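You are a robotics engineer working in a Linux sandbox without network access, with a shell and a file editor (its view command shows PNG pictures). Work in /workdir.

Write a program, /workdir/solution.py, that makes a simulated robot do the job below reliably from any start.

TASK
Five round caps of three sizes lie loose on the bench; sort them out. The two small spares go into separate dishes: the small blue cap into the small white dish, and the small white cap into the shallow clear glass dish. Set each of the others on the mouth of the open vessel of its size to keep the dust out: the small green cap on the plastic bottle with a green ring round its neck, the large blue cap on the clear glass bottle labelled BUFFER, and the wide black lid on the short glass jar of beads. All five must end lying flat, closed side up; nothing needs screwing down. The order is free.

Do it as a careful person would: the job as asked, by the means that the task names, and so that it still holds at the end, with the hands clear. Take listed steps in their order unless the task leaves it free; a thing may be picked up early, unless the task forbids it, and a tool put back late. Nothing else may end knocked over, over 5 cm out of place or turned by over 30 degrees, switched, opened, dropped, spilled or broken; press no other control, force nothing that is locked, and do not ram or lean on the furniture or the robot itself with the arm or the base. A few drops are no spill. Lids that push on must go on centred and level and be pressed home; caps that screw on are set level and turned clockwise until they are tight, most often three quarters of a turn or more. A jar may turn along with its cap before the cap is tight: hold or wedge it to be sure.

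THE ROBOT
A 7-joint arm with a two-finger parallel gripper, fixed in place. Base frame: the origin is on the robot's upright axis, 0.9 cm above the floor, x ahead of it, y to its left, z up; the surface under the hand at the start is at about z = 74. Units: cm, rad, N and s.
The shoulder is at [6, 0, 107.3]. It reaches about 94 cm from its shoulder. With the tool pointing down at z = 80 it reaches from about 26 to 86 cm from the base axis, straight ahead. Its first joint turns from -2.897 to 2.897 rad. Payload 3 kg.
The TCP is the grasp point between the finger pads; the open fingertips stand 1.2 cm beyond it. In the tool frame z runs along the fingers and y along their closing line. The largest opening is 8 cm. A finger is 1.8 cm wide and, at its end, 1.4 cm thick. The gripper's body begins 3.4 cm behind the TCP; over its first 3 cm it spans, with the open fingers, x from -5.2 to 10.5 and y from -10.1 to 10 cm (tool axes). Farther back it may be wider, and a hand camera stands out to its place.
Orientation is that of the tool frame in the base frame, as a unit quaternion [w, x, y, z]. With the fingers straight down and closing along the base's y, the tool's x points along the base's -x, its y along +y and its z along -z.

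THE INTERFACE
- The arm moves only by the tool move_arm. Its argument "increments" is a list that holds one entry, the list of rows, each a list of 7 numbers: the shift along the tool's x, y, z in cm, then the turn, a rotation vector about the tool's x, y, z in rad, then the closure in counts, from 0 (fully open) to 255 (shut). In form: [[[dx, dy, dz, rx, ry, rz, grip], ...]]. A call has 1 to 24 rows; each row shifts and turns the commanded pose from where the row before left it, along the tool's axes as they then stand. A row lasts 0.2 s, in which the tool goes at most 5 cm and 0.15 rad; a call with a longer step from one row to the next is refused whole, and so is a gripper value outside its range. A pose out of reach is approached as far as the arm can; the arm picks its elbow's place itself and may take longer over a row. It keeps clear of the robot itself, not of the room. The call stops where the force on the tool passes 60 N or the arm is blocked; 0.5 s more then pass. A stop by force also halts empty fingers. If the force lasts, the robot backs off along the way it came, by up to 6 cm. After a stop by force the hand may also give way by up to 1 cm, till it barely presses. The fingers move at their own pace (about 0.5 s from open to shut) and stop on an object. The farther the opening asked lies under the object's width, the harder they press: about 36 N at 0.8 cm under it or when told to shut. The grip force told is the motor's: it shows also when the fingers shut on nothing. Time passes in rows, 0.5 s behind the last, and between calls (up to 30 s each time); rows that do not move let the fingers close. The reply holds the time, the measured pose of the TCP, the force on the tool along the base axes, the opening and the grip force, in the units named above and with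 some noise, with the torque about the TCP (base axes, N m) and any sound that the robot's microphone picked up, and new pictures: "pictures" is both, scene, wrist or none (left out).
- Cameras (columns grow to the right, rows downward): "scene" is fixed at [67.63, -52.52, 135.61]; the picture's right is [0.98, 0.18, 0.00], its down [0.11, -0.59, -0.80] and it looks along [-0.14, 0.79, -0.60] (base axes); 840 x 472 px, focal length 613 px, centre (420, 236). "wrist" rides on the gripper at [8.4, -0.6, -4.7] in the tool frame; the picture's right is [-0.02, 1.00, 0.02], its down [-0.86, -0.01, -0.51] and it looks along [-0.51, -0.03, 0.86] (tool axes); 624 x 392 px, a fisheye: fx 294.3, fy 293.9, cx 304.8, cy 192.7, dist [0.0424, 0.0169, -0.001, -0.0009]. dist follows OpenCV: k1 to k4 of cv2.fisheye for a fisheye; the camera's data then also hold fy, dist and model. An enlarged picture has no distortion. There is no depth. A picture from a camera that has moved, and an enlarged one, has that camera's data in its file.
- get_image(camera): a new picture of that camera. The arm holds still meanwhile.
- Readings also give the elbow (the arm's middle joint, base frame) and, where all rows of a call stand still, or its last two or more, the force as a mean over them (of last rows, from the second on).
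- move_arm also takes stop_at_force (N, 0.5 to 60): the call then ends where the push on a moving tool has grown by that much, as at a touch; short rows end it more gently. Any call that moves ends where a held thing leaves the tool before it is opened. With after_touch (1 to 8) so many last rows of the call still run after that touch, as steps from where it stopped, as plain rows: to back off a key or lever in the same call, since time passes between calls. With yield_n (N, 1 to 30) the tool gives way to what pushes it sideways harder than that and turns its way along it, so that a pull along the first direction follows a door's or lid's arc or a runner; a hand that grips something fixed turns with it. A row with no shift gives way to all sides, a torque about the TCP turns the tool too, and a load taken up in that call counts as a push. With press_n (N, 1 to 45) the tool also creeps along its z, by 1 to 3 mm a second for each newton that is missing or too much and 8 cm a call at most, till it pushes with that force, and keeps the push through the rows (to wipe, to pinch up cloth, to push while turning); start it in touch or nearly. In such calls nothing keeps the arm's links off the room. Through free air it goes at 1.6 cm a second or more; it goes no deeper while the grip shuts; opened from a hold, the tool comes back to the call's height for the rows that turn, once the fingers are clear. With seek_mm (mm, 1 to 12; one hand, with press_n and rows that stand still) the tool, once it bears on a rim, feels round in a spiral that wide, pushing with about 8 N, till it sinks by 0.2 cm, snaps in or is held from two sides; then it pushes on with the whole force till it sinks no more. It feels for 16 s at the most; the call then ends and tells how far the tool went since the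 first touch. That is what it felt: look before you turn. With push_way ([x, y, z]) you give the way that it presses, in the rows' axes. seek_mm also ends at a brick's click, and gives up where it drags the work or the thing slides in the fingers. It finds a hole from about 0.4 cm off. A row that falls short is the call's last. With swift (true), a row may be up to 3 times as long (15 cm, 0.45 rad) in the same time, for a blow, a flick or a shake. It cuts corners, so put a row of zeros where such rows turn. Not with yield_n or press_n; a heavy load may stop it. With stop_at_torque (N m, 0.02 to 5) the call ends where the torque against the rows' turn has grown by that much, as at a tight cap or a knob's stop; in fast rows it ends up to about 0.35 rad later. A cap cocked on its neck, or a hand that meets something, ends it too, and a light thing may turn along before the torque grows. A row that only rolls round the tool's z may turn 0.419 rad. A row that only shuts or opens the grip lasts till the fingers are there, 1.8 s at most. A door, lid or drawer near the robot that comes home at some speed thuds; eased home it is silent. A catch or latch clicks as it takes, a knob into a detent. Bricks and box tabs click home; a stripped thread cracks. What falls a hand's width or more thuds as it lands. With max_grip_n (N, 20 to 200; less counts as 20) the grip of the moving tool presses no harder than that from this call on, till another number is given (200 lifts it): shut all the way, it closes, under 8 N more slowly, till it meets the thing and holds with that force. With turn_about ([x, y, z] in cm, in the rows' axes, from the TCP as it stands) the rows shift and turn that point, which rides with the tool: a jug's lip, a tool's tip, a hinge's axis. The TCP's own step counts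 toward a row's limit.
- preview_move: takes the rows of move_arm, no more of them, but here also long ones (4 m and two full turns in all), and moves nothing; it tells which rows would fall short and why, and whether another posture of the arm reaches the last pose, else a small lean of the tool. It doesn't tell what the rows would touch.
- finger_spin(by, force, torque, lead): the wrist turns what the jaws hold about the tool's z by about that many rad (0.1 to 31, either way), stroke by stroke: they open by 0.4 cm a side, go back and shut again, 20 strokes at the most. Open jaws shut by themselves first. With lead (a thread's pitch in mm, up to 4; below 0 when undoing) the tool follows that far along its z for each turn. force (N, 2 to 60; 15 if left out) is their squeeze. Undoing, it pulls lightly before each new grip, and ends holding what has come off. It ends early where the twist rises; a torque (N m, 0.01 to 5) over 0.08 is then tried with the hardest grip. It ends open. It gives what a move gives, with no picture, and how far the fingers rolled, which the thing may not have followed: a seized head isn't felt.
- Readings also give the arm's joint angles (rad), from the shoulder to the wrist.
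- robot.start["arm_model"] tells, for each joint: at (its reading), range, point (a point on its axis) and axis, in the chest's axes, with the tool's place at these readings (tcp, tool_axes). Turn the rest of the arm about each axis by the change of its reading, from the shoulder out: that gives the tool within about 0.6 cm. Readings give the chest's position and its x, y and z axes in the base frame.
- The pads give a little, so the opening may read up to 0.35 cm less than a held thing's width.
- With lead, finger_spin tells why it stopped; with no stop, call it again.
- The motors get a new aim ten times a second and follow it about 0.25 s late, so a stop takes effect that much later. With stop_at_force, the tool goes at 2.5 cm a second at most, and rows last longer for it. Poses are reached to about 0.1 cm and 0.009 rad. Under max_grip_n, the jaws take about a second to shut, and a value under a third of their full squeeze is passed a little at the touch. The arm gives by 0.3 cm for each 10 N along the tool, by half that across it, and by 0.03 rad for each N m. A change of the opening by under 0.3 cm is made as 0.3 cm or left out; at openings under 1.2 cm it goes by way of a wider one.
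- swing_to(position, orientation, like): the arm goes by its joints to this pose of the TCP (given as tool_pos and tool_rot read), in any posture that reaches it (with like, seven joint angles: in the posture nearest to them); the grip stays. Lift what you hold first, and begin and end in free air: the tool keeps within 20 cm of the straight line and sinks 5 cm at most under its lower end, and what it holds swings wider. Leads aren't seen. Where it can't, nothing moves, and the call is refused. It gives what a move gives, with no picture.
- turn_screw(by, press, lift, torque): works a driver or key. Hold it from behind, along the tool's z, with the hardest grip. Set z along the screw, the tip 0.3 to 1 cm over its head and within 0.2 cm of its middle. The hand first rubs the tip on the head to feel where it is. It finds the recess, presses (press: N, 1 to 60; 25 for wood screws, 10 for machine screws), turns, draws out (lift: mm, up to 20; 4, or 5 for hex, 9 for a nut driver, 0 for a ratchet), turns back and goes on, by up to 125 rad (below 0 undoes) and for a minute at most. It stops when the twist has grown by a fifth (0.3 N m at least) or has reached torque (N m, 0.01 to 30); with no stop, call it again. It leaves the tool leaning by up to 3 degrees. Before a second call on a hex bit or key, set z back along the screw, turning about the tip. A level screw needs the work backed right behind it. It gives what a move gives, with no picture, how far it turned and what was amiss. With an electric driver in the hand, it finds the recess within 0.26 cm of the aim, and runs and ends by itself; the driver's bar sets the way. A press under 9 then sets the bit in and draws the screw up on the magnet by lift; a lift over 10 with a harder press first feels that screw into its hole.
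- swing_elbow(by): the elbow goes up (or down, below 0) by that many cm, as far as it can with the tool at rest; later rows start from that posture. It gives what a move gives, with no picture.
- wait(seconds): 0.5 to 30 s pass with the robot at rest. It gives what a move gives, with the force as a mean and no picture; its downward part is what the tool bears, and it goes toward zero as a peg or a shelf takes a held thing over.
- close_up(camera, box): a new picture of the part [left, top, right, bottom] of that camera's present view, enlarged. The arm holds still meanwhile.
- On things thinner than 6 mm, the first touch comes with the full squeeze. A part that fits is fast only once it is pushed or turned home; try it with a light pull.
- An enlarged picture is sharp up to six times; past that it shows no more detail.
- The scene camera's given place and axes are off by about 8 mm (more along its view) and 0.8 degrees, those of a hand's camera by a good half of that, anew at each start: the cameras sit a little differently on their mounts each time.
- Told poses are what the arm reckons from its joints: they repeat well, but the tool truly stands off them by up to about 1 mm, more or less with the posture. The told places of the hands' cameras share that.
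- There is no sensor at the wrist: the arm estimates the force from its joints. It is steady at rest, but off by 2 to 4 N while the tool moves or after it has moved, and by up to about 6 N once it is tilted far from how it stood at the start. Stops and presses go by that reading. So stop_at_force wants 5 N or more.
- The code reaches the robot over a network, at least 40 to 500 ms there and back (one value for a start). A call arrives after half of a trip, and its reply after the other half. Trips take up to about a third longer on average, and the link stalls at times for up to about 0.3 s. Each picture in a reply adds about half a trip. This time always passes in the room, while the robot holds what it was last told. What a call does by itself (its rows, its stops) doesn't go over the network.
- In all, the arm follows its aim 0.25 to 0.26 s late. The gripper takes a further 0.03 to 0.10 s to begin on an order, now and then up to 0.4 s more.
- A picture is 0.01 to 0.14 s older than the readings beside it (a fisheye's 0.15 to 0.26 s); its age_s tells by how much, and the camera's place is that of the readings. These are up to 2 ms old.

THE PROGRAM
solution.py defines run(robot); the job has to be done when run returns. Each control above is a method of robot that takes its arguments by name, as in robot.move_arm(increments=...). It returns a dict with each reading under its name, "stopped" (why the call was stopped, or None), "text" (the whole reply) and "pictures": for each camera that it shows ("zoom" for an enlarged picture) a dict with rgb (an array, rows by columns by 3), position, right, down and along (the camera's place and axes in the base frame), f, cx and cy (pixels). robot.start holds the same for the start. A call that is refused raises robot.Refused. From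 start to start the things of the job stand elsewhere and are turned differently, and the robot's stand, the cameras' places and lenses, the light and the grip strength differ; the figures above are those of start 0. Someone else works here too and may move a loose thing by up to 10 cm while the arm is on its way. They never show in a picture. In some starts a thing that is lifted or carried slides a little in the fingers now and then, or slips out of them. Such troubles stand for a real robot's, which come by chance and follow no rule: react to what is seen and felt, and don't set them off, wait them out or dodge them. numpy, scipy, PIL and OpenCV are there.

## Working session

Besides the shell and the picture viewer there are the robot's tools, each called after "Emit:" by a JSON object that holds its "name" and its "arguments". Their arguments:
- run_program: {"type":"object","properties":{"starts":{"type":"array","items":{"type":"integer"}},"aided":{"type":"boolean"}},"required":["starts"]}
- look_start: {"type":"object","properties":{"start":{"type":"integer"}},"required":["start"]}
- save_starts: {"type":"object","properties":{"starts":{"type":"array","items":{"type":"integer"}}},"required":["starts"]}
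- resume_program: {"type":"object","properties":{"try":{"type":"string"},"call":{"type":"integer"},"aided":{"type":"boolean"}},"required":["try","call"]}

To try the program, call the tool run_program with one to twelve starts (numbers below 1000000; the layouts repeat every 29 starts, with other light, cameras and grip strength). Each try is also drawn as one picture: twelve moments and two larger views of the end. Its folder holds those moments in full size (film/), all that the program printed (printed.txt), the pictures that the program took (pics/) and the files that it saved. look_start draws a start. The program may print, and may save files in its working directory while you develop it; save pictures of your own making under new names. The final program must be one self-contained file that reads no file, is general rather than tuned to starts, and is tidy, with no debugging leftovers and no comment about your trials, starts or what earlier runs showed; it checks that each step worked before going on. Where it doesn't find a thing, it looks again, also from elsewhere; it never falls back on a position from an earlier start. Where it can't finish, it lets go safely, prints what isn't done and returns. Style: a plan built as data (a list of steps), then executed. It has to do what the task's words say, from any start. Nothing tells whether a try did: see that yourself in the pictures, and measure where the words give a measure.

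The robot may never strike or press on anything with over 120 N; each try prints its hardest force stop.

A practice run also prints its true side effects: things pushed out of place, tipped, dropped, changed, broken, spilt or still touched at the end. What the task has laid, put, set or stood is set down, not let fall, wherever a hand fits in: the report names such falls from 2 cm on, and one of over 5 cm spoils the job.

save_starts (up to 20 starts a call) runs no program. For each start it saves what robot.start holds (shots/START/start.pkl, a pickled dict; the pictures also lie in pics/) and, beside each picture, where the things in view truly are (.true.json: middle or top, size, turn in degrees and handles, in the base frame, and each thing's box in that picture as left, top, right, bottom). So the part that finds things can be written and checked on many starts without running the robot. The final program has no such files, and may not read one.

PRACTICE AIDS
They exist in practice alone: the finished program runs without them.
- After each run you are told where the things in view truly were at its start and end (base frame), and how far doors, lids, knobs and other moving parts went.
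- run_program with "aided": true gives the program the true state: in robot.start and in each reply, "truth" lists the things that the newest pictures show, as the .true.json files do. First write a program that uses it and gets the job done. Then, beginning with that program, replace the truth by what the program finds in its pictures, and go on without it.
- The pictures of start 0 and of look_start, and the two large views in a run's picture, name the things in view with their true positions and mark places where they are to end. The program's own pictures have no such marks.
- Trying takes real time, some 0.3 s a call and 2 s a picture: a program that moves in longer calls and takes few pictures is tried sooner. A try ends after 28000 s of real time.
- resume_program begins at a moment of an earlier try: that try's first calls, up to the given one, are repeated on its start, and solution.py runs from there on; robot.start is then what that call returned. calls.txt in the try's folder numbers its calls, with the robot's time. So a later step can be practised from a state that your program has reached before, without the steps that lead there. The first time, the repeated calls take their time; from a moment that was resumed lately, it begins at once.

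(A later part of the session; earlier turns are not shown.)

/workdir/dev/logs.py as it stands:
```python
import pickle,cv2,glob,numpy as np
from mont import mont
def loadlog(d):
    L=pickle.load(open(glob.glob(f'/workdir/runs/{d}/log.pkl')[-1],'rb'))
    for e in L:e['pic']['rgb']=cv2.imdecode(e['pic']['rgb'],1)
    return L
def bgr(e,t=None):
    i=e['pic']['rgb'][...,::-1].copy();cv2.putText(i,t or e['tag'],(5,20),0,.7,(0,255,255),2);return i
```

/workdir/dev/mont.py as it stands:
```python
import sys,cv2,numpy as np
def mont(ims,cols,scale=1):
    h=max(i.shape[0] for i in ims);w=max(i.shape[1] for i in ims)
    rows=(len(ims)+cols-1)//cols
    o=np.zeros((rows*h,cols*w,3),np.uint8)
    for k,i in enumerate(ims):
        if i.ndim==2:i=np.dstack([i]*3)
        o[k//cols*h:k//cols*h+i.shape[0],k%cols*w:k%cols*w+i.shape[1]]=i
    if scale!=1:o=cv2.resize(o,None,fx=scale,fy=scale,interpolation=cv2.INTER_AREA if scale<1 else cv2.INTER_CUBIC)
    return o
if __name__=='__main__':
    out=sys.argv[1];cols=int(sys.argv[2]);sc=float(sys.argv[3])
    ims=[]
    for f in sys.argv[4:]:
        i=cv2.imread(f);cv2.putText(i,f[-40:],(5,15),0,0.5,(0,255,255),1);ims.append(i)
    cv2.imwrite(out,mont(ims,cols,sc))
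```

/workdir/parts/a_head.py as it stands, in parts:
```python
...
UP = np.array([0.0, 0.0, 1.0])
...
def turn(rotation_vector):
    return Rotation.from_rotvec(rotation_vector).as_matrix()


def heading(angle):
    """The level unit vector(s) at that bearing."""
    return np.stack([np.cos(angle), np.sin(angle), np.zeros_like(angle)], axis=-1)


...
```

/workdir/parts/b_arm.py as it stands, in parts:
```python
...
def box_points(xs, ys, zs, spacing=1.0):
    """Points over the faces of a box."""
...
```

Emit:
{"name": "run_program", "arguments": {"starts": [5,1], "aided": true}}

```text
start 5: the program ran to its end; ended at 16 s after 10 calls; force stops 0; side effects: none; picture: runs/009_start5/film.png
truly, at the start (base frame, cm): bottle cap middle [66.0, 2.2, 85.2], turned -95.0 degrees; weighing dish middle [79.0, 12.4, 85.6], turned 29.0 degrees; bottle cap middle [33.9, 30.4, 85.2], turned -49.0 degrees; petri dish middle [9.0, 56.8, 85.1], turned 156.0 degrees; bottle cap middle [42.2, 34.4, 85.2], turned -85.0 degrees; sample bottle middle [61.2, 57.0, 92.7], turned -173.0 degrees; cap middle [46.1, 18.7, 85.7], turned -88.0 degrees; lab bottle middle [50.8, 36.4, 91.5], turned 56.0 degrees; jar lid middle [61.3, 19.7, 85.2], turned 7.0 degrees; bead jar middle [71.0, 22.1, 89.3], turned 41.0 degrees
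truly, at the end (base frame, cm): bottle cap middle [66.0, 2.2, 85.2], turned -95.0 degrees; weighing dish middle [79.0, 12.4, 85.6], turned 29.0 degrees; bottle cap middle [33.9, 30.4, 85.2], turned -49.0 degrees; petri dish middle [9.0, 56.8, 85.1], turned 156.0 degrees; bottle cap middle [42.2, 34.4, 85.2], turned -85.0 degrees; sample bottle middle [61.2, 57.0, 92.7], turned -173.0 degrees; cap middle [46.1, 18.7, 85.7], turned -88.0 degrees; lab bottle middle [50.8, 36.4, 91.5], turned 56.0 degrees; jar lid middle [61.3, 19.7, 85.2], turned 7.0 degrees; bead jar middle [71.0, 22.1, 89.3], turned 41.0 degrees; lab beaker middle [73.5, 36.8, 89.2], turned 9.0 degrees; conical flask middle [84.6, 24.6, 92.5], turned -15.0 degrees; lab beaker middle [72.5, 47.8, 89.2], turned 57.0 degrees; conical flask middle [95.4, 18.3, 92.5], turned -30.0 degrees; wash bottle middle [92.7, 39.2, 94.8], turned -179.0 degrees
['stopped', 'text', 'clock', 'tool_pos', 'tool_rot', 'ft_force', 'torque', 'width', 'grip_force', 'joint angles', 'elbow', 'chest position', 'chest axes', 'truth', 'pictures', 'arm_model']
PRE every row is in reach
GOT None |  [-0.15, 0.216, 0.133, 1.834, -0.489, 0.499, -2.454] [-0.004  0.015  0.08 ] 5.6
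PRE every row is in reach
GOT None |  [-0.316, 0.314, 0.318, 1.801, -0.243, 0.295, -2.976] [-0.035 -0.066  0.1  ] 7.0
PRE would fall short: row 17, 18 (row 17: the arm is stretched; short by 0.4 cm and 0.035 rad; another posture of the arm reaches the last pose)
GOT None |  [0.41, 0.953, -0.051, 0.463, -0.323, 2.044, -0.897] [ 5.216 -7.348  0.647] 11.3
PRE every row is in reach
GOT None |  [0.442, 0.117, -0.12, 1.766, 0.009, 1.468, 0.583] [  1.234 -18.636   1.4  ] 14.6
PRE every row is in reach
GOT None |  [0.442, 0.117, -0.119, 1.765, 0.007, 1.47, 0.579] [  1.244 -18.636   1.41 ] 15.8

start 1: the program ran to its end; ended at 13 s after 10 calls; force stops 0; side effects: none; picture: runs/009_start1/film.png
truly, at the start (base frame, cm): bottle cap middle [62.8, 32.2, 74.0], turned -46.0 degrees; weighing dish middle [70.1, 13.3, 74.4], turned 175.0 degrees; bottle cap middle [37.2, 60.1, 74.0], turned -27.0 degrees; petri dish middle [49.9, 76.2, 73.9], turned 144.0 degrees; bottle cap middle [48.2, 51.3, 74.0], turned -40.0 degrees; sample bottle middle [27.6, 64.5, 80.6], turned -26.0 degrees; cap middle [46.8, 39.2, 74.5], turned -85.0 degrees; lab bottle middle [62.6, 69.7, 79.5], turned -171.0 degrees; jar lid middle [58.0, 40.5, 74.0], turned -56.0 degrees; bead jar middle [79.7, 22.1, 77.6], turned -166.0 degrees
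truly, at the end (base frame, cm): bottle cap middle [62.8, 32.2, 74.0], turned -46.0 degrees; weighing dish middle [70.1, 13.3, 74.4], turned 175.0 degrees; bottle cap middle [37.2, 60.1, 74.0], turned -27.0 degrees; petri dish middle [49.9, 76.2, 73.9], turned 144.0 degrees; bottle cap middle [48.2, 51.3, 74.0], turned -40.0 degrees; sample bottle middle [27.6, 64.5, 80.6], turned -26.0 degrees; cap middle [46.8, 39.2, 74.5], turned -85.0 degrees; lab bottle middle [62.6, 69.7, 79.5], turned -171.0 degrees; jar lid middle [58.0, 40.5, 74.0], turned -56.0 degrees; bead jar middle [79.7, 22.1, 77.6], turned -166.0 degrees; lab beaker middle [70.3, 63.2, 77.9], turned 0.0 degrees; lab beaker middle [72.5, 45.9, 77.9], turned -16.0 degrees; conical flask middle [79.2, 36.2, 79.9], turned -35.0 degrees; stirrer plate stir dial middle [70.1, 79.7, 77.8], turned to 0.0 degrees (shut 0.0, open 180.0); funnel middle [81.5, 68.1, 77.3], turned -48.0 degrees; wash bottle middle [90.9, 56.8, 83.2], turned 150.0 degrees
truly, parts that move: stirrer plate stir dial turns from 0 (shut) to 180 (open) degrees: 0 at the start, 0 to 0 on the way, 0 at the end; stirrer plate heat dial turns from 270 (shut) to 0 (open) degrees: 270 at the start, 270 to 270 on the way, 270 at the end
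['stopped', 'text', 'clock', 'tool_pos', 'tool_rot', 'ft_force', 'torque', 'width', 'grip_force', 'joint angles', 'elbow', 'chest position', 'chest axes', 'truth', 'pictures', 'arm_model']
PRE every row is in reach
GOT None |  [0.787, 0.461, 0.143, 1.653, -0.325, 0.972, -1.782] [-0.021  0.063  0.037] 5.6
PRE every row is in reach
GOT None |  [0.478, 0.614, 0.389, 1.581, -0.333, 0.703, -2.95] [-0.006  0.093  0.04 ] 8.2
PRE would fall short: row 4, 5, 6 (row 4: the arm is stretched; short by 0.4 cm and 0.0 rad; no clear posture reaches the last pose from here)
GOT None |  [0.702, 1.206, 0.34, 0.513, -0.342, 1.152, -3.067] [-4.227 -4.195 -0.07 ] 10.1
PRE every row is in reach
GOT None |  [0.585, 0.92, 0.368, 1.051, -0.361, 0.923, -2.99] [-4.229 -4.321 -0.02 ] 11.3
PRE every row is in reach
GOT None |  [0.449, 0.585, 0.415, 1.641, -0.351, 0.679, -2.932] [-4.285 -4.348  0.01 ] 13.1
```

```bash
cd /workdir; tail -n +14 runs/008_start12/out.txt | cut -c1-120; grep -v -E 'move_arm$|close_up$|get_image$' runs/008_start12/calls.txt | head; ls runs/008_start12/film; cd dev; python3 -c "
from logs import *
np.set_printoptions(precision=2,suppress=True)
L=loadlog('008_start12')
for e in L[15:]:
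    p,R=e['tool']
    if e['tag'][:4] in('pick','done'):print(e['tag'],p,R[:,0],e['T'][e['tag'].split()[1]]['centre'])
cv2.imwrite('m1.png',mont([bgr(e) for e in L if e['tag'] in('pick white','pick green','held green','target sample','target buffer','target jar','target petri','target dish','held white')],6,.5))
"
```

```text
slide [ 0.04 -0.2  -0.05] 0
down [ 0.07 -0.02  1.  ]
open [3.31, 63.29, 99.25] [-0.3, -0.4, -0.9] 4.98 0.0  158.8
END green [ 0.   0.  -0.2] 0
large tilt 0.00 q 1.59
shut [23.81, 34.92, 84.5] [1.2, 0.0, -0.6] 4.8 26.0  177.9
slide [ 0.03  0.06 -0.02] 0
down [-0.02 -0.    1.58]
open [13.48, 57.53, 96.97] [-1.0, -0.1, -1.4] 6.2 0.1  196.7
END large [ 0.   0.  -0.2] 0
lid tilt 0.00 q 1.73
shut [34.4, 36.6, 83.81] [-0.6, -0.2, -1.6] 5.48 25.1  213.7
slide [-0.04  0.09  0.02] 0
down [-0.03  0.    0.93]
open [26.33, 51.63, 92.58] [-0.2, -0.4, 0.0] 6.88 0.0  230.5
END lid [ 0.   0.  -0.1] 0
00_0s.png
01_18s.png
02_32s.png
03_52s.png
04_73s.png
05_94s.png
06_106s.png
07_126s.png
08_149s.png
09_180s.png
10_202s.png
11_233s.png
pick blue [43.68 28.02 93.55] [ 0.98 -0.21  0.  ] [43.6, 28.0, 83.2]
pick blue [43.62 28.01 87.57] [ 0.98 -0.21  0.  ] [43.6, 28.0, 83.2]
done blue [68.87 12.31 91.44] [-0.98 -0.21  0.  ] [68.9, 12.4, 83.7]
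pick white [14.75 49.   93.1 ] [-0.57 -0.78 -0.26] [14.8, 49.0, 83.2]
pick white [14.81 49.02 87.08] [-0.57 -0.78 -0.26] [14.8, 49.0, 83.2]
done white [10.64 81.63 89.51] [ 0.83 -0.49 -0.26] [10.5, 81.7, 83.7]
pick green [24.76 43.17 89.99] [-0.78 -0.57 -0.26] [25.0, 43.5, 83.2]
pick green [24.76 43.22 84.09] [-0.78 -0.57 -0.26] [25.0, 43.5, 83.2]
done green [  3.21  63.26 104.23] [ 0.88  0.4  -0.26] [3.0, 63.2, 98.6]
pick large [23.77 34.91 93.5 ] [-0.74 -0.67  0.  ] [23.8, 34.9, 83.8]
pick large [23.75 34.81 87.52] [-0.74 -0.67  0.  ] [23.8, 34.9, 83.8]
done large [ 13.53  57.49 101.96] [ 0.41 -0.91  0.  ] [13.5, 57.5, 96.3]
pick lid [34.5  36.75 92.81] [ 0.5  -0.87 -0.  ] [34.4, 36.7, 83.2]
pick lid [34.46 36.77 86.75] [ 0.5  -0.86 -0.  ] [34.4, 36.7, 83.2]
done lid [26.28 51.66 97.55] [ 0.92 -0.4   0.  ] [26.3, 51.7, 92.0]
```

View /workdir/dev/m1.png

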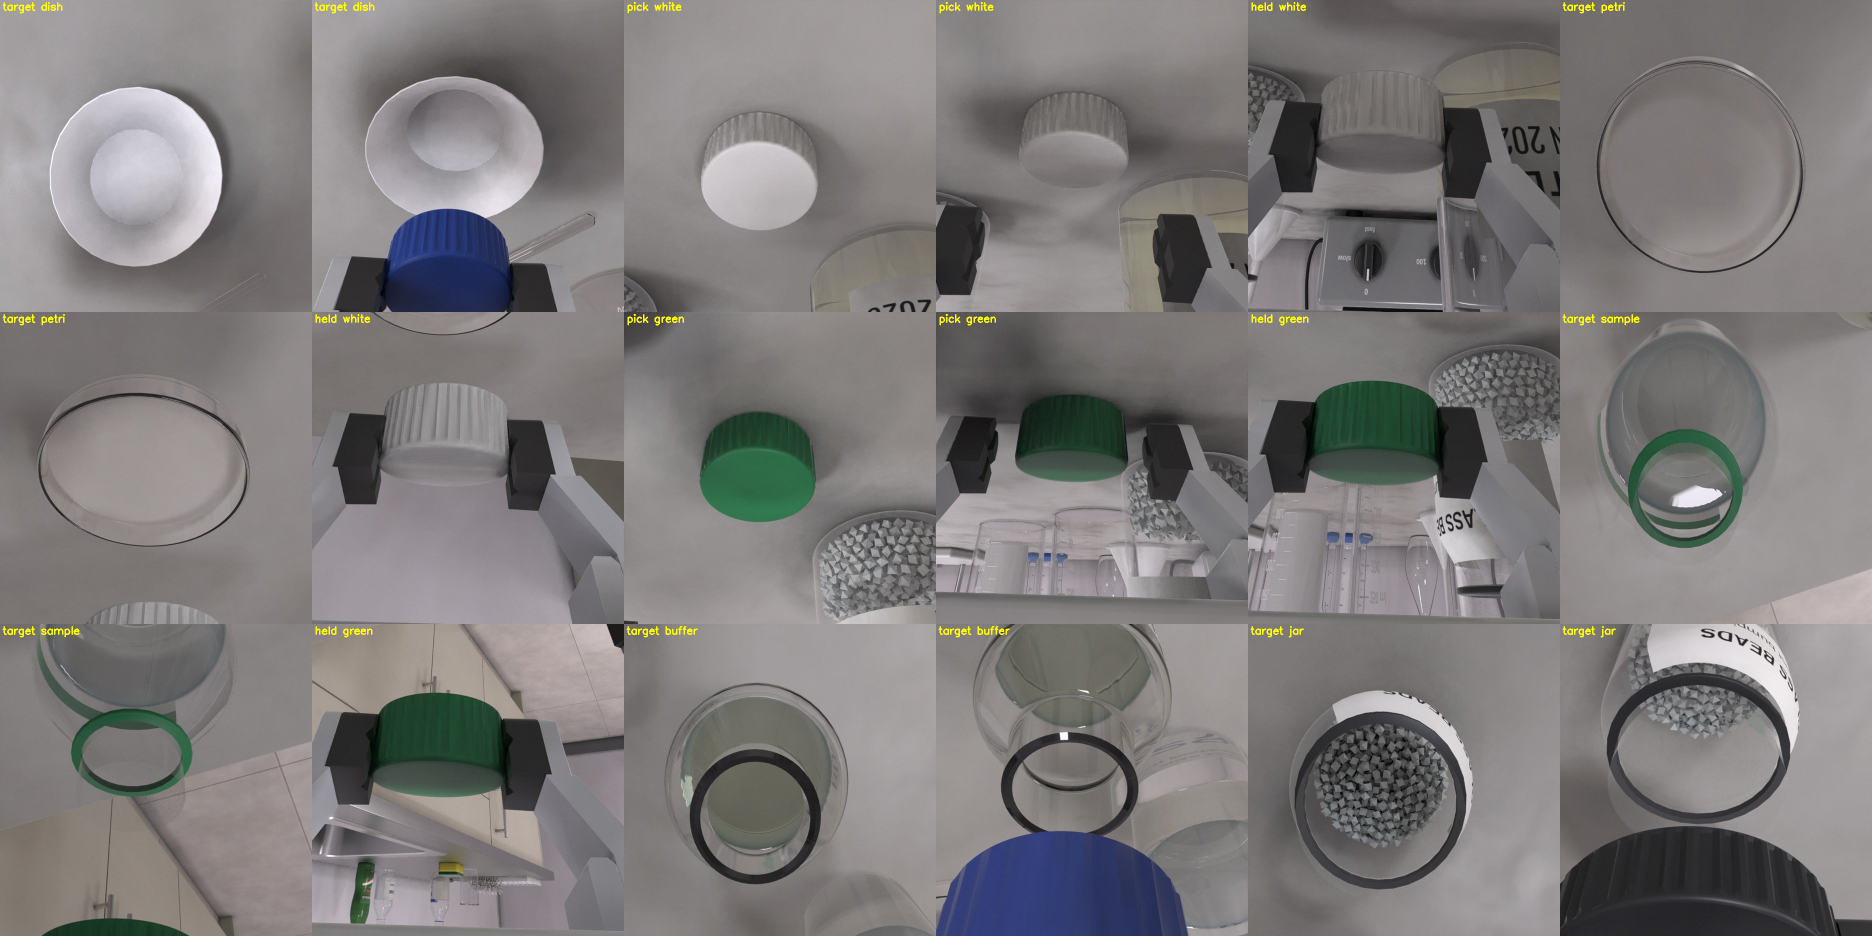

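```bash
cd /workdir; cat > parts/c_see.py <<'E'
# ---------------------------------------------------------------- seeing


@dataclass(frozen=True)
class Kind:
    """A round thing as it looks when the small caps are 3.3 cm wide; true sizes are measured."""
    colour: str          # how its outline stands out: blue, green, dark or light
    radius: float        # of that outline
    level: float         # height of the outline's middle over the bench
    depth: float = 0.0   # height of the outlined part
    band: float = 0.0    # width of the ring, where the outline is not filled
    top: float = 0.0     # height of the mouth of a dish or vessel
    girth: float = 0.0   # radius of its body
    sink: float = 0.0    # how far a cap goes down past the mouth


KINDS = {
    "small blue cap": Kind("blue", 1.65, 0.75, 1.5),
    "small white cap": Kind("light", 1.65, 0.75, 1.5),
    "small green cap": Kind("green", 1.65, 0.75, 1.5),
    "large blue cap": Kind("blue", 2.19, 1.21, 2.42),
    "black lid": Kind("dark", 2.54, 0.71, 1.42),
    "white dish": Kind("light", 3.5, 2.2, top=2.2, girth=3.55, sink=1.8),
    "glass dish": Kind("dark", 4.08, 1.3, band=0.15, top=1.3, girth=4.1, sink=0.95),
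    "plastic bottle": Kind("green", 1.6, 13.3, 0.2, band=0.3, top=14.8, girth=3.35, sink=0.92),
    "buffer bottle": Kind("dark", 1.65, 12.7, band=0.26, top=12.7, girth=3.3, sink=1.44),
    "bead jar": Kind("dark", 2.45, 7.4, 0.2, band=0.3, top=8.7, girth=3.0, sink=0.78),
}


@dataclass(frozen=True)
class Thing:
    """A thing as measured: the middle of its outline, its size against its kind's, and its axis."""
    kind: Kind
    centre: np.ndarray
    scale: float
    axis: np.ndarray = field(default_factory=UP.copy)

    @property
    def radius(self):
        return self.kind.radius * self.scale

    @property
    def depth(self):
        return self.kind.depth * self.scale

    def edge_points(self):
        """Points round both rounded edges of the outlined part."""
        bevel = min(0.06 * self.scale, self.depth / 2)
        profile = np.array([(self.radius, bevel - self.depth / 2), (self.radius - bevel, -self.depth / 2),
                            (self.radius, self.depth / 2 - bevel), (self.radius - bevel, self.depth / 2)])
        ring = heading(np.linspace(0, 2 * np.pi, 180, endpoint=False))
        half_way = (self.axis + UP) / np.linalg.norm(self.axis + UP)
        ring = ring - 2 * np.outer(ring @ half_way, half_way)
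        return (self.centre + profile[:, :1, None] * ring + profile[:, 1:, None] * self.axis).reshape(-1, 3)


def sample(image, pixels):
    pixels = pixels.astype(np.float32)
    return cv2.remap(image, pixels[..., 0], pixels[..., 1], cv2.INTER_LINEAR)


class View:
    """A picture with its camera. mount holds the camera's shift and turn against its told pose."""

    def __init__(self, picture, mount):
        self.rgb = picture["rgb"].astype(np.float32)
        self.told_position = np.array(picture["position"], float)
        self.told_axes = np.array([picture["right"], picture["down"], picture["along"]], float).T
        self.focal = np.array([picture["f"], picture.get("fy", picture["f"])])
        self.middle = np.array([picture["cx"], picture["cy"]]) - 0.5
        self.dist = picture.get("dist")
        self.mount = mount
        self.usable = np.ones(self.rgb.shape[:2], np.float32)
        self.masks = {}
        if self.dist is not None:
            black, _ = ndimage.label(cv2.blur(self.rgb.max(2), (3, 3)) < 12)
            corners = [label for label in black[[0, 0, -1, -1], [0, -1, 0, -1]] if label]
            self.usable[ndimage.binary_dilation(np.isin(black, corners), iterations=5)] = 0

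    @property
    def position(self):
        return self.told_position + self.told_axes @ self.mount[:3]

    @property
    def axes(self):
        return self.told_axes @ turn(self.mount[3:])

    def project(self, points):
        local = (points - self.position) @ self.axes
        if self.dist is None:
            return self.middle + self.focal * local[..., :2] / np.maximum(local[..., 2:], 0.1)
        aside = np.linalg.norm(local[..., :2], axis=-1, keepdims=True) + 1e-9
        angle = np.arctan2(aside, local[..., 2:]).clip(max=1.6)
        bent = angle * np.polyval([*self.dist[::-1], 1], angle ** 2)
        return self.middle + self.focal * local[..., :2] * bent / aside

    def pixels_per_cm(self, point):
        return self.focal[0] / np.linalg.norm(point - self.position)

    def hide(self, points):
        """Marks what lies behind these points as not seen."""
        hull = cv2.convexHull(self.project(points).clip(-5000, 5000).astype(np.int32))
        cv2.fillConvexPoly(self.usable, hull, 0)

    def mask(self, kind):
        """From 0 to 1, how much each pixel looks like the outlined part of that kind."""
        key = "line" if kind.colour == "dark" and kind.band else kind.colour
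        if key not in self.masks:
            logs = np.log(cv2.GaussianBlur(self.rgb, (0, 0), 0.6) + 8)
            grey = logs.mean(2)
            red, green, blue = (logs - np.median((logs - grey[..., None])[self.usable > 0], axis=0)).transpose(2, 0, 1)
            if key == "blue":
                strength = (blue - np.maximum(red, green) - 0.12) / 0.2
            elif key == "green":
                strength = (green - np.maximum(red, blue) - 0.06) / 0.12
            elif key == "line":
                disc = cv2.getStructuringElement(cv2.MORPH_ELLIPSE, (9, 9))
                strength = (cv2.morphologyEx(grey, cv2.MORPH_BLACKHAT, disc) - 0.05) / 0.15
            else:
                around = np.log(cv2.medianBlur(self.rgb.mean(2).astype(np.uint8), 151) + 8.0)
                strength = (grey - around - 0.06) / 0.12 if key == "light" else (around - grey - 0.2) / 0.25
            self.masks[key] = (strength.clip(0, 1) * self.usable).astype(np.float32)
        return self.masks[key]


class Grid:
    """A level grid over a part of the bench, on which views are laid over one another."""

    def __init__(self, low, high, cell):
        self.low, self.cell = np.array(low[:2], float), cell
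        self.knots = np.ceil((np.array(high[:2]) - self.low) / (8 * cell)).astype(int)

    def place(self, row, column):
        return self.low + self.cell * np.stack([column, row], axis=-1)

    def overlay(self, views, images, height):
        """The mean of the images as they fall on the plane at that height, and how many views see each cell."""
        xs, ys = (self.low[i] + self.cell * (8 * np.arange(self.knots[i]) + 3.5) for i in (0, 1))
        points = np.stack(np.broadcast_arrays(xs[None], ys[:, None], height), axis=-1)
        total = count = 0
        for view, image in zip(views, images):
            pixels = cv2.resize(view.project(points).astype(np.float32), None, fx=8, fy=8)
            total, count = total + sample(image, pixels), count + sample(view.usable, pixels)
        return total / np.maximum(count, min(3, len(views))), count

    def band_mean(self, image, inner, outer):
        """For each cell, the image's mean over the ring between these radii."""
        reach = int(outer / self.cell) + 2
        distance = np.hypot(*np.mgrid[-reach:reach + 1, -reach:reach + 1])
        kernel = np.minimum(outer / self.cell + 0.5 - distance, distance - inner / self.cell + 0.5).clip(0, 1)
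        return cv2.filter2D(image, -1, kernel / kernel.sum(), borderType=cv2.BORDER_CONSTANT)

    def likeness(self, image, kind, scale):
        """For each cell, how well the overlaid masks show that kind's disc or ring there."""
        radius, band = kind.radius * scale, kind.band * scale
        if not band:
            return self.band_mean(image, 0.5 * radius, 0.95 * radius) - self.band_mean(image, radius + 0.3, radius + 0.9)
        beside = self.band_mean(image, radius + 0.2, radius + 0.6) + self.band_mean(image, radius - band - 0.6, radius - band - 0.2)
        return self.band_mean(image, radius - band, radius) - beside / 2


def candidates(views, kind, bench, scale, low, high, count=4):
    """The likeliest places of that kind within the area, best first, each with its likeness."""
    grid = Grid(low, high, 0.12 if kind.band else 0.25)
    masks = [view.mask(kind) for view in views]
    sizes = scale * (np.linspace(0.94, 1.06, 7) if kind.band else np.ones(1))
    scores = np.array([grid.likeness(grid.overlay(views, masks, bench + kind.level * size)[0], kind, size) for size in sizes])
    best, found = scores.max(0), []
    for _ in range(count):
        row, column = np.unravel_index(best.argmax(), best.shape)
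        size = sizes[scores[:, row, column].argmax()]
        found.append((best[row, column], Thing(kind, np.append(grid.place(row, column), bench + kind.level * size), size)))
        cv2.circle(best, (int(column), int(row)), int(2.5 / grid.cell), -1, -1)
    return found


CONTRASTS = {"blue": (-0.6, -0.4, 1.0), "green": (-0.7, 1.0, -0.3), "dark": (-0.33,) * 3, "light": (0.33,) * 3}


@dataclass
class Edges:
    """Where a thing's outline was found in a view."""
    view: View
    indices: np.ndarray   # into the thing's edge points
    pixels: np.ndarray
    normals: np.ndarray
    sought: int           # at how many points it should have shown

    def misses(self, thing):
        """In pixels, how far the thing's outline lies outside the edges found."""
        return ((self.view.project(thing.edge_points()[self.indices]) - self.pixels) * self.normals).sum(1)


def find_edges(view, thing, reach):
    """Looks for the thing's outline within reach cm of where it should be."""
    normals = heading(np.linspace(0, 2 * np.pi, 72, endpoint=False))[:, :2]
    projected = view.project(thing.edge_points())
    indices = (projected @ normals.T).argmax(0)
    density = view.pixels_per_cm(thing.centre)
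    span = max(reach * density, 2.0) + 2
    steps = np.arange(-span, span + 0.01, 0.5)
    lines = projected[indices, None] + steps[:, None] * normals[:, None]
    across = normals[:, None, ::-1] * (1, -1) * max(0.6, 0.02 * density)
    colours = np.mean([sample(view.rgb, lines + k * across) for k in (-2, -1, 0, 1, 2)], axis=0)
    inside = colours @ CONTRASTS[thing.kind.colour] / (colours.mean((1, 2))[:, None] + 10)
    fall = -2 * ndimage.gaussian_filter1d(inside, 1.5, axis=1, order=1)
    peak = 4 + (fall * (1 - 0.5 * (steps / span) ** 2))[:, 4:-4].argmax(1)
    before, at, after = (fall[np.arange(len(peak)), peak + k] for k in (-1, 0, 1))
    offset = steps[peak] + 0.25 * (before - after) / np.minimum(before - 2 * at + after, -1e-9)
    visible = sample(view.usable, lines).min(1) > 0.99
    found = visible & (at > 0.012) & (at >= np.maximum(before, after))
    pixels = projected[indices] + offset[:, None] * normals
    return Edges(view, indices[found], pixels[found], normals[found], int(visible.sum()))


def support(edges, thing):
    """The part of the outline in sight that lies on edges."""
    slack = max(1.0, 0.06 * edges.view.pixels_per_cm(thing.centre))
    return (np.abs(edges.misses(thing)) < slack).sum() / max(edges.sought, 24)


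def fit(views, thing, spreads, reaches=(0.5, 0.25, 0.12)):
    """Fits the outline to the views. spreads tells how far x, y, z, the size and the axis may be off."""
    spreads = np.append(spreads, [spreads[4]] * 2)

    def changed(amounts):
        change = amounts * spreads
        return replace(thing, centre=thing.centre + change[:3], scale=thing.scale * (1 + change[3]),
                       axis=turn(change[4:]) @ thing.axis)

    amounts = np.zeros(7)
    for reach in reaches:
        found = [find_edges(view, changed(amounts), reach) for view in views]
        amounts = robust_solve(lambda trial: np.concatenate([edges.misses(changed(trial)) for edges in found]), amounts)
    return changed(amounts), [support(edges, changed(amounts)) for edges in found]


def robust_solve(misses, start):
    """Brings the misses (pixels) toward zero in spite of outliers, with unknowns of about unit size."""
    for _ in range(4):
        errors = np.abs(misses(start))
        usual = max(0.4, 2 * np.median(errors)) if len(errors) else 1.0
        weights = 1 / (1 + (errors / usual) ** 2) / max(usual, 1.0)
        start = least_squares(lambda trial: np.append(weights * misses(trial), trial), start, method="lm", max_nfev=3 * (len(start) + 1)).x
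    return start


E
cat > dev/load.py <<'E'
import os
os.environ['OMP_NUM_THREADS']='1';os.environ['OPENBLAS_NUM_THREADS']='1'
for f in ('a_head','b_arm','c_see'):exec(open(f'/workdir/parts/{f}.py').read())
from logs import *
import time,sys
np.set_printoptions(precision=2,suppress=True,linewidth=200)
N=dict(zip(('blue','white','green','large','lid','dish','petri','sample','buffer','jar'),KINDS))
def mkview(e,mount,margin=.6):
    v=View(e['pic'],mount if e['cam']!='scene' else np.zeros(6));p,R=e['tool'];j=e['width']/2;m=margin
    if e['cam']!='scene':
        for s in(-1,1):
            v.hide(p+box_points((-.9-m,.9+m),(s*(j-m),s*(j+1.4+m)),(1.2+m,-.9),9)@R.T)
            v.hide(p+np.vstack([box_points((-.9-m,.9+m),(s*(j-m),s*(j+1.4+m)),(-.5,-.9),9),box_points((-1.1-m,1.1+m),(s*(j+1-m),s*(j+2.7+m)),(-2.5,-3.5),9)])@R.T)
    return v
def truething(T,n):
    k=KINDS[N[n]];s=T['sample']['size'][2]/14.8
    return Thing(k,np.r_[T[n]['centre'][:2],T[n]['foot_top_z'][0]+k.level*s],s)
E
cat > dev/t1.py <<'E'
exec(open('load.py').read())
for d in sorted(glob.glob('/workdir/runs/00[68]_*')):
    L=loadlog(os.path.basename(d));mount=np.zeros(6);T=L[0]['T'];T.update(L[1]['T'])
    V=[mkview(e,mount) for e in L if e['tag'] in('inner','outer','roll') or (e['tag']=='start' and e['cam']=='wrist')]
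    b=T['green']['foot_top_z'][0];s=T['sample']['size'][2]/14.8
    t0=time.time();o=''
    c=np.array(T['large']['centre'])
    for n in N:
        C=candidates(V,KINDS[N[n]],b,s,c-60,c+60)
        t=truething(T,n);ok=[np.linalg.norm(x.centre[:2]-t.centre[:2])<1.3 for _,x in C]
        o+=f" {n} %.2f/%.2f"%(max([a for (a,_),k in zip(C,ok) if k]+[0]),max(a for (a,_),k in zip(C,ok) if not k))
    print(os.path.basename(d)[4:],o,round(time.time()-t0),flush=True)
E
cd dev; python3 t1.py
```

```text
start29  blue 0.65/0.42 white 0.80/0.46 green 0.74/0.05 large 0.70/0.52 lid 0.64/0.49 dish 0.46/0.39 petri 0.30/0.13 sample 0.36/0.10 buffer 0.36/0.44 jar 0.19/0.16 7
start6  blue 0.72/0.42 white 0.88/0.34 green 0.75/0.12 large 0.68/0.58 lid 0.64/0.35 dish 0.45/0.40 petri 0.18/0.15 sample 0.33/0.08 buffer 0.39/0.48 jar 0.28/0.18 7
start1  blue 0.59/0.44 white 0.44/0.38 green 0.59/0.09 large 0.54/0.57 lid 0.60/0.53 dish 0.50/0.54 petri 0.30/0.09 sample 0.47/0.10 buffer 0.41/0.44 jar 0.58/0.14 7
start10  blue 0.68/0.41 white 0.73/0.42 green 0.87/0.06 large 0.66/0.52 lid 0.61/0.61 dish 0.00/0.37 petri 0.14/0.10 sample 0.34/0.10 buffer 0.34/0.48 jar 0.23/0.14 7
start12  blue 0.61/0.42 white 0.56/0.39 green 0.46/0.06 large 0.54/0.51 lid 0.57/0.47 dish 0.00/0.60 petri 0.00/0.10 sample 0.42/0.10 buffer 0.42/0.67 jar 0.18/0.13 8
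start13  blue 0.72/0.43 white 0.55/0.44 green 0.79/0.04 large 0.70/0.71 lid 0.71/0.58 dish 0.00/0.58 petri 0.12/0.10 sample 0.53/0.09 buffer 0.52/0.29 jar 0.46/0.13 7
start15  blue 0.65/0.52 white 0.41/0.38 green 0.63/0.11 large 0.60/0.64 lid 0.68/0.60 dish 0.00/0.60 petri 0.17/0.12 sample 0.57/0.10 buffer 0.43/0.42 jar 0.44/0.14 7
start20  blue 0.76/0.45 white 0.52/0.40 green 0.76/0.06 large 0.72/0.74 lid 0.74/0.63 dish 0.38/0.62 petri 0.19/0.12 sample 0.70/0.11 buffer 0.59/0.25 jar 0.50/0.12 8
start24  blue 0.89/0.52 white 0.75/0.41 green 0.81/0.08 large 0.76/0.64 lid 0.71/0.68 dish 0.36/0.50 petri 0.43/0.21 sample 0.59/0.10 buffer 0.52/0.57 jar 0.38/0.16 7
start25  blue 0.65/0.42 white 0.64/0.51 green 0.65/0.05 large 0.63/0.59 lid 0.63/0.45 dish 0.66/0.58 petri 0.13/0.11 sample 0.40/0.12 buffer 0.45/0.49 jar 0.37/0.13 7
start27  blue 0.71/0.44 white 0.59/0.37 green 0.64/0.04 large 0.69/0.63 lid 0.69/0.38 dish 0.37/0.47 petri 0.27/0.11 sample 0.60/0.11 buffer 0.33/0.49 jar 0.39/0.17 7
start5  blue 0.69/0.49 white 0.62/0.35 green 0.73/0.09 large 0.77/0.63 lid 0.63/0.75 dish 0.46/0.48 petri 0.28/0.15 sample 0.60/0.12 buffer 0.46/0.47 jar 0.37/0.13 7
start8  blue 0.78/0.41 white 0.84/0.49 green 0.81/0.06 large 0.70/0.74 lid 0.72/0.68 dish 0.43/0.48 petri 0.54/0.21 sample 0.68/0.12 buffer 0.64/0.86 jar 0.59/0.16 7
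start9  blue 0.65/0.43 white 0.59/0.40 green 0.68/0.04 large 0.66/0.46 lid 0.61/0.66 dish 0.00/0.54 petri 0.13/0.18 sample 0.27/0.08 buffer 0.40/0.45 jar 0.21/0.18 7
```

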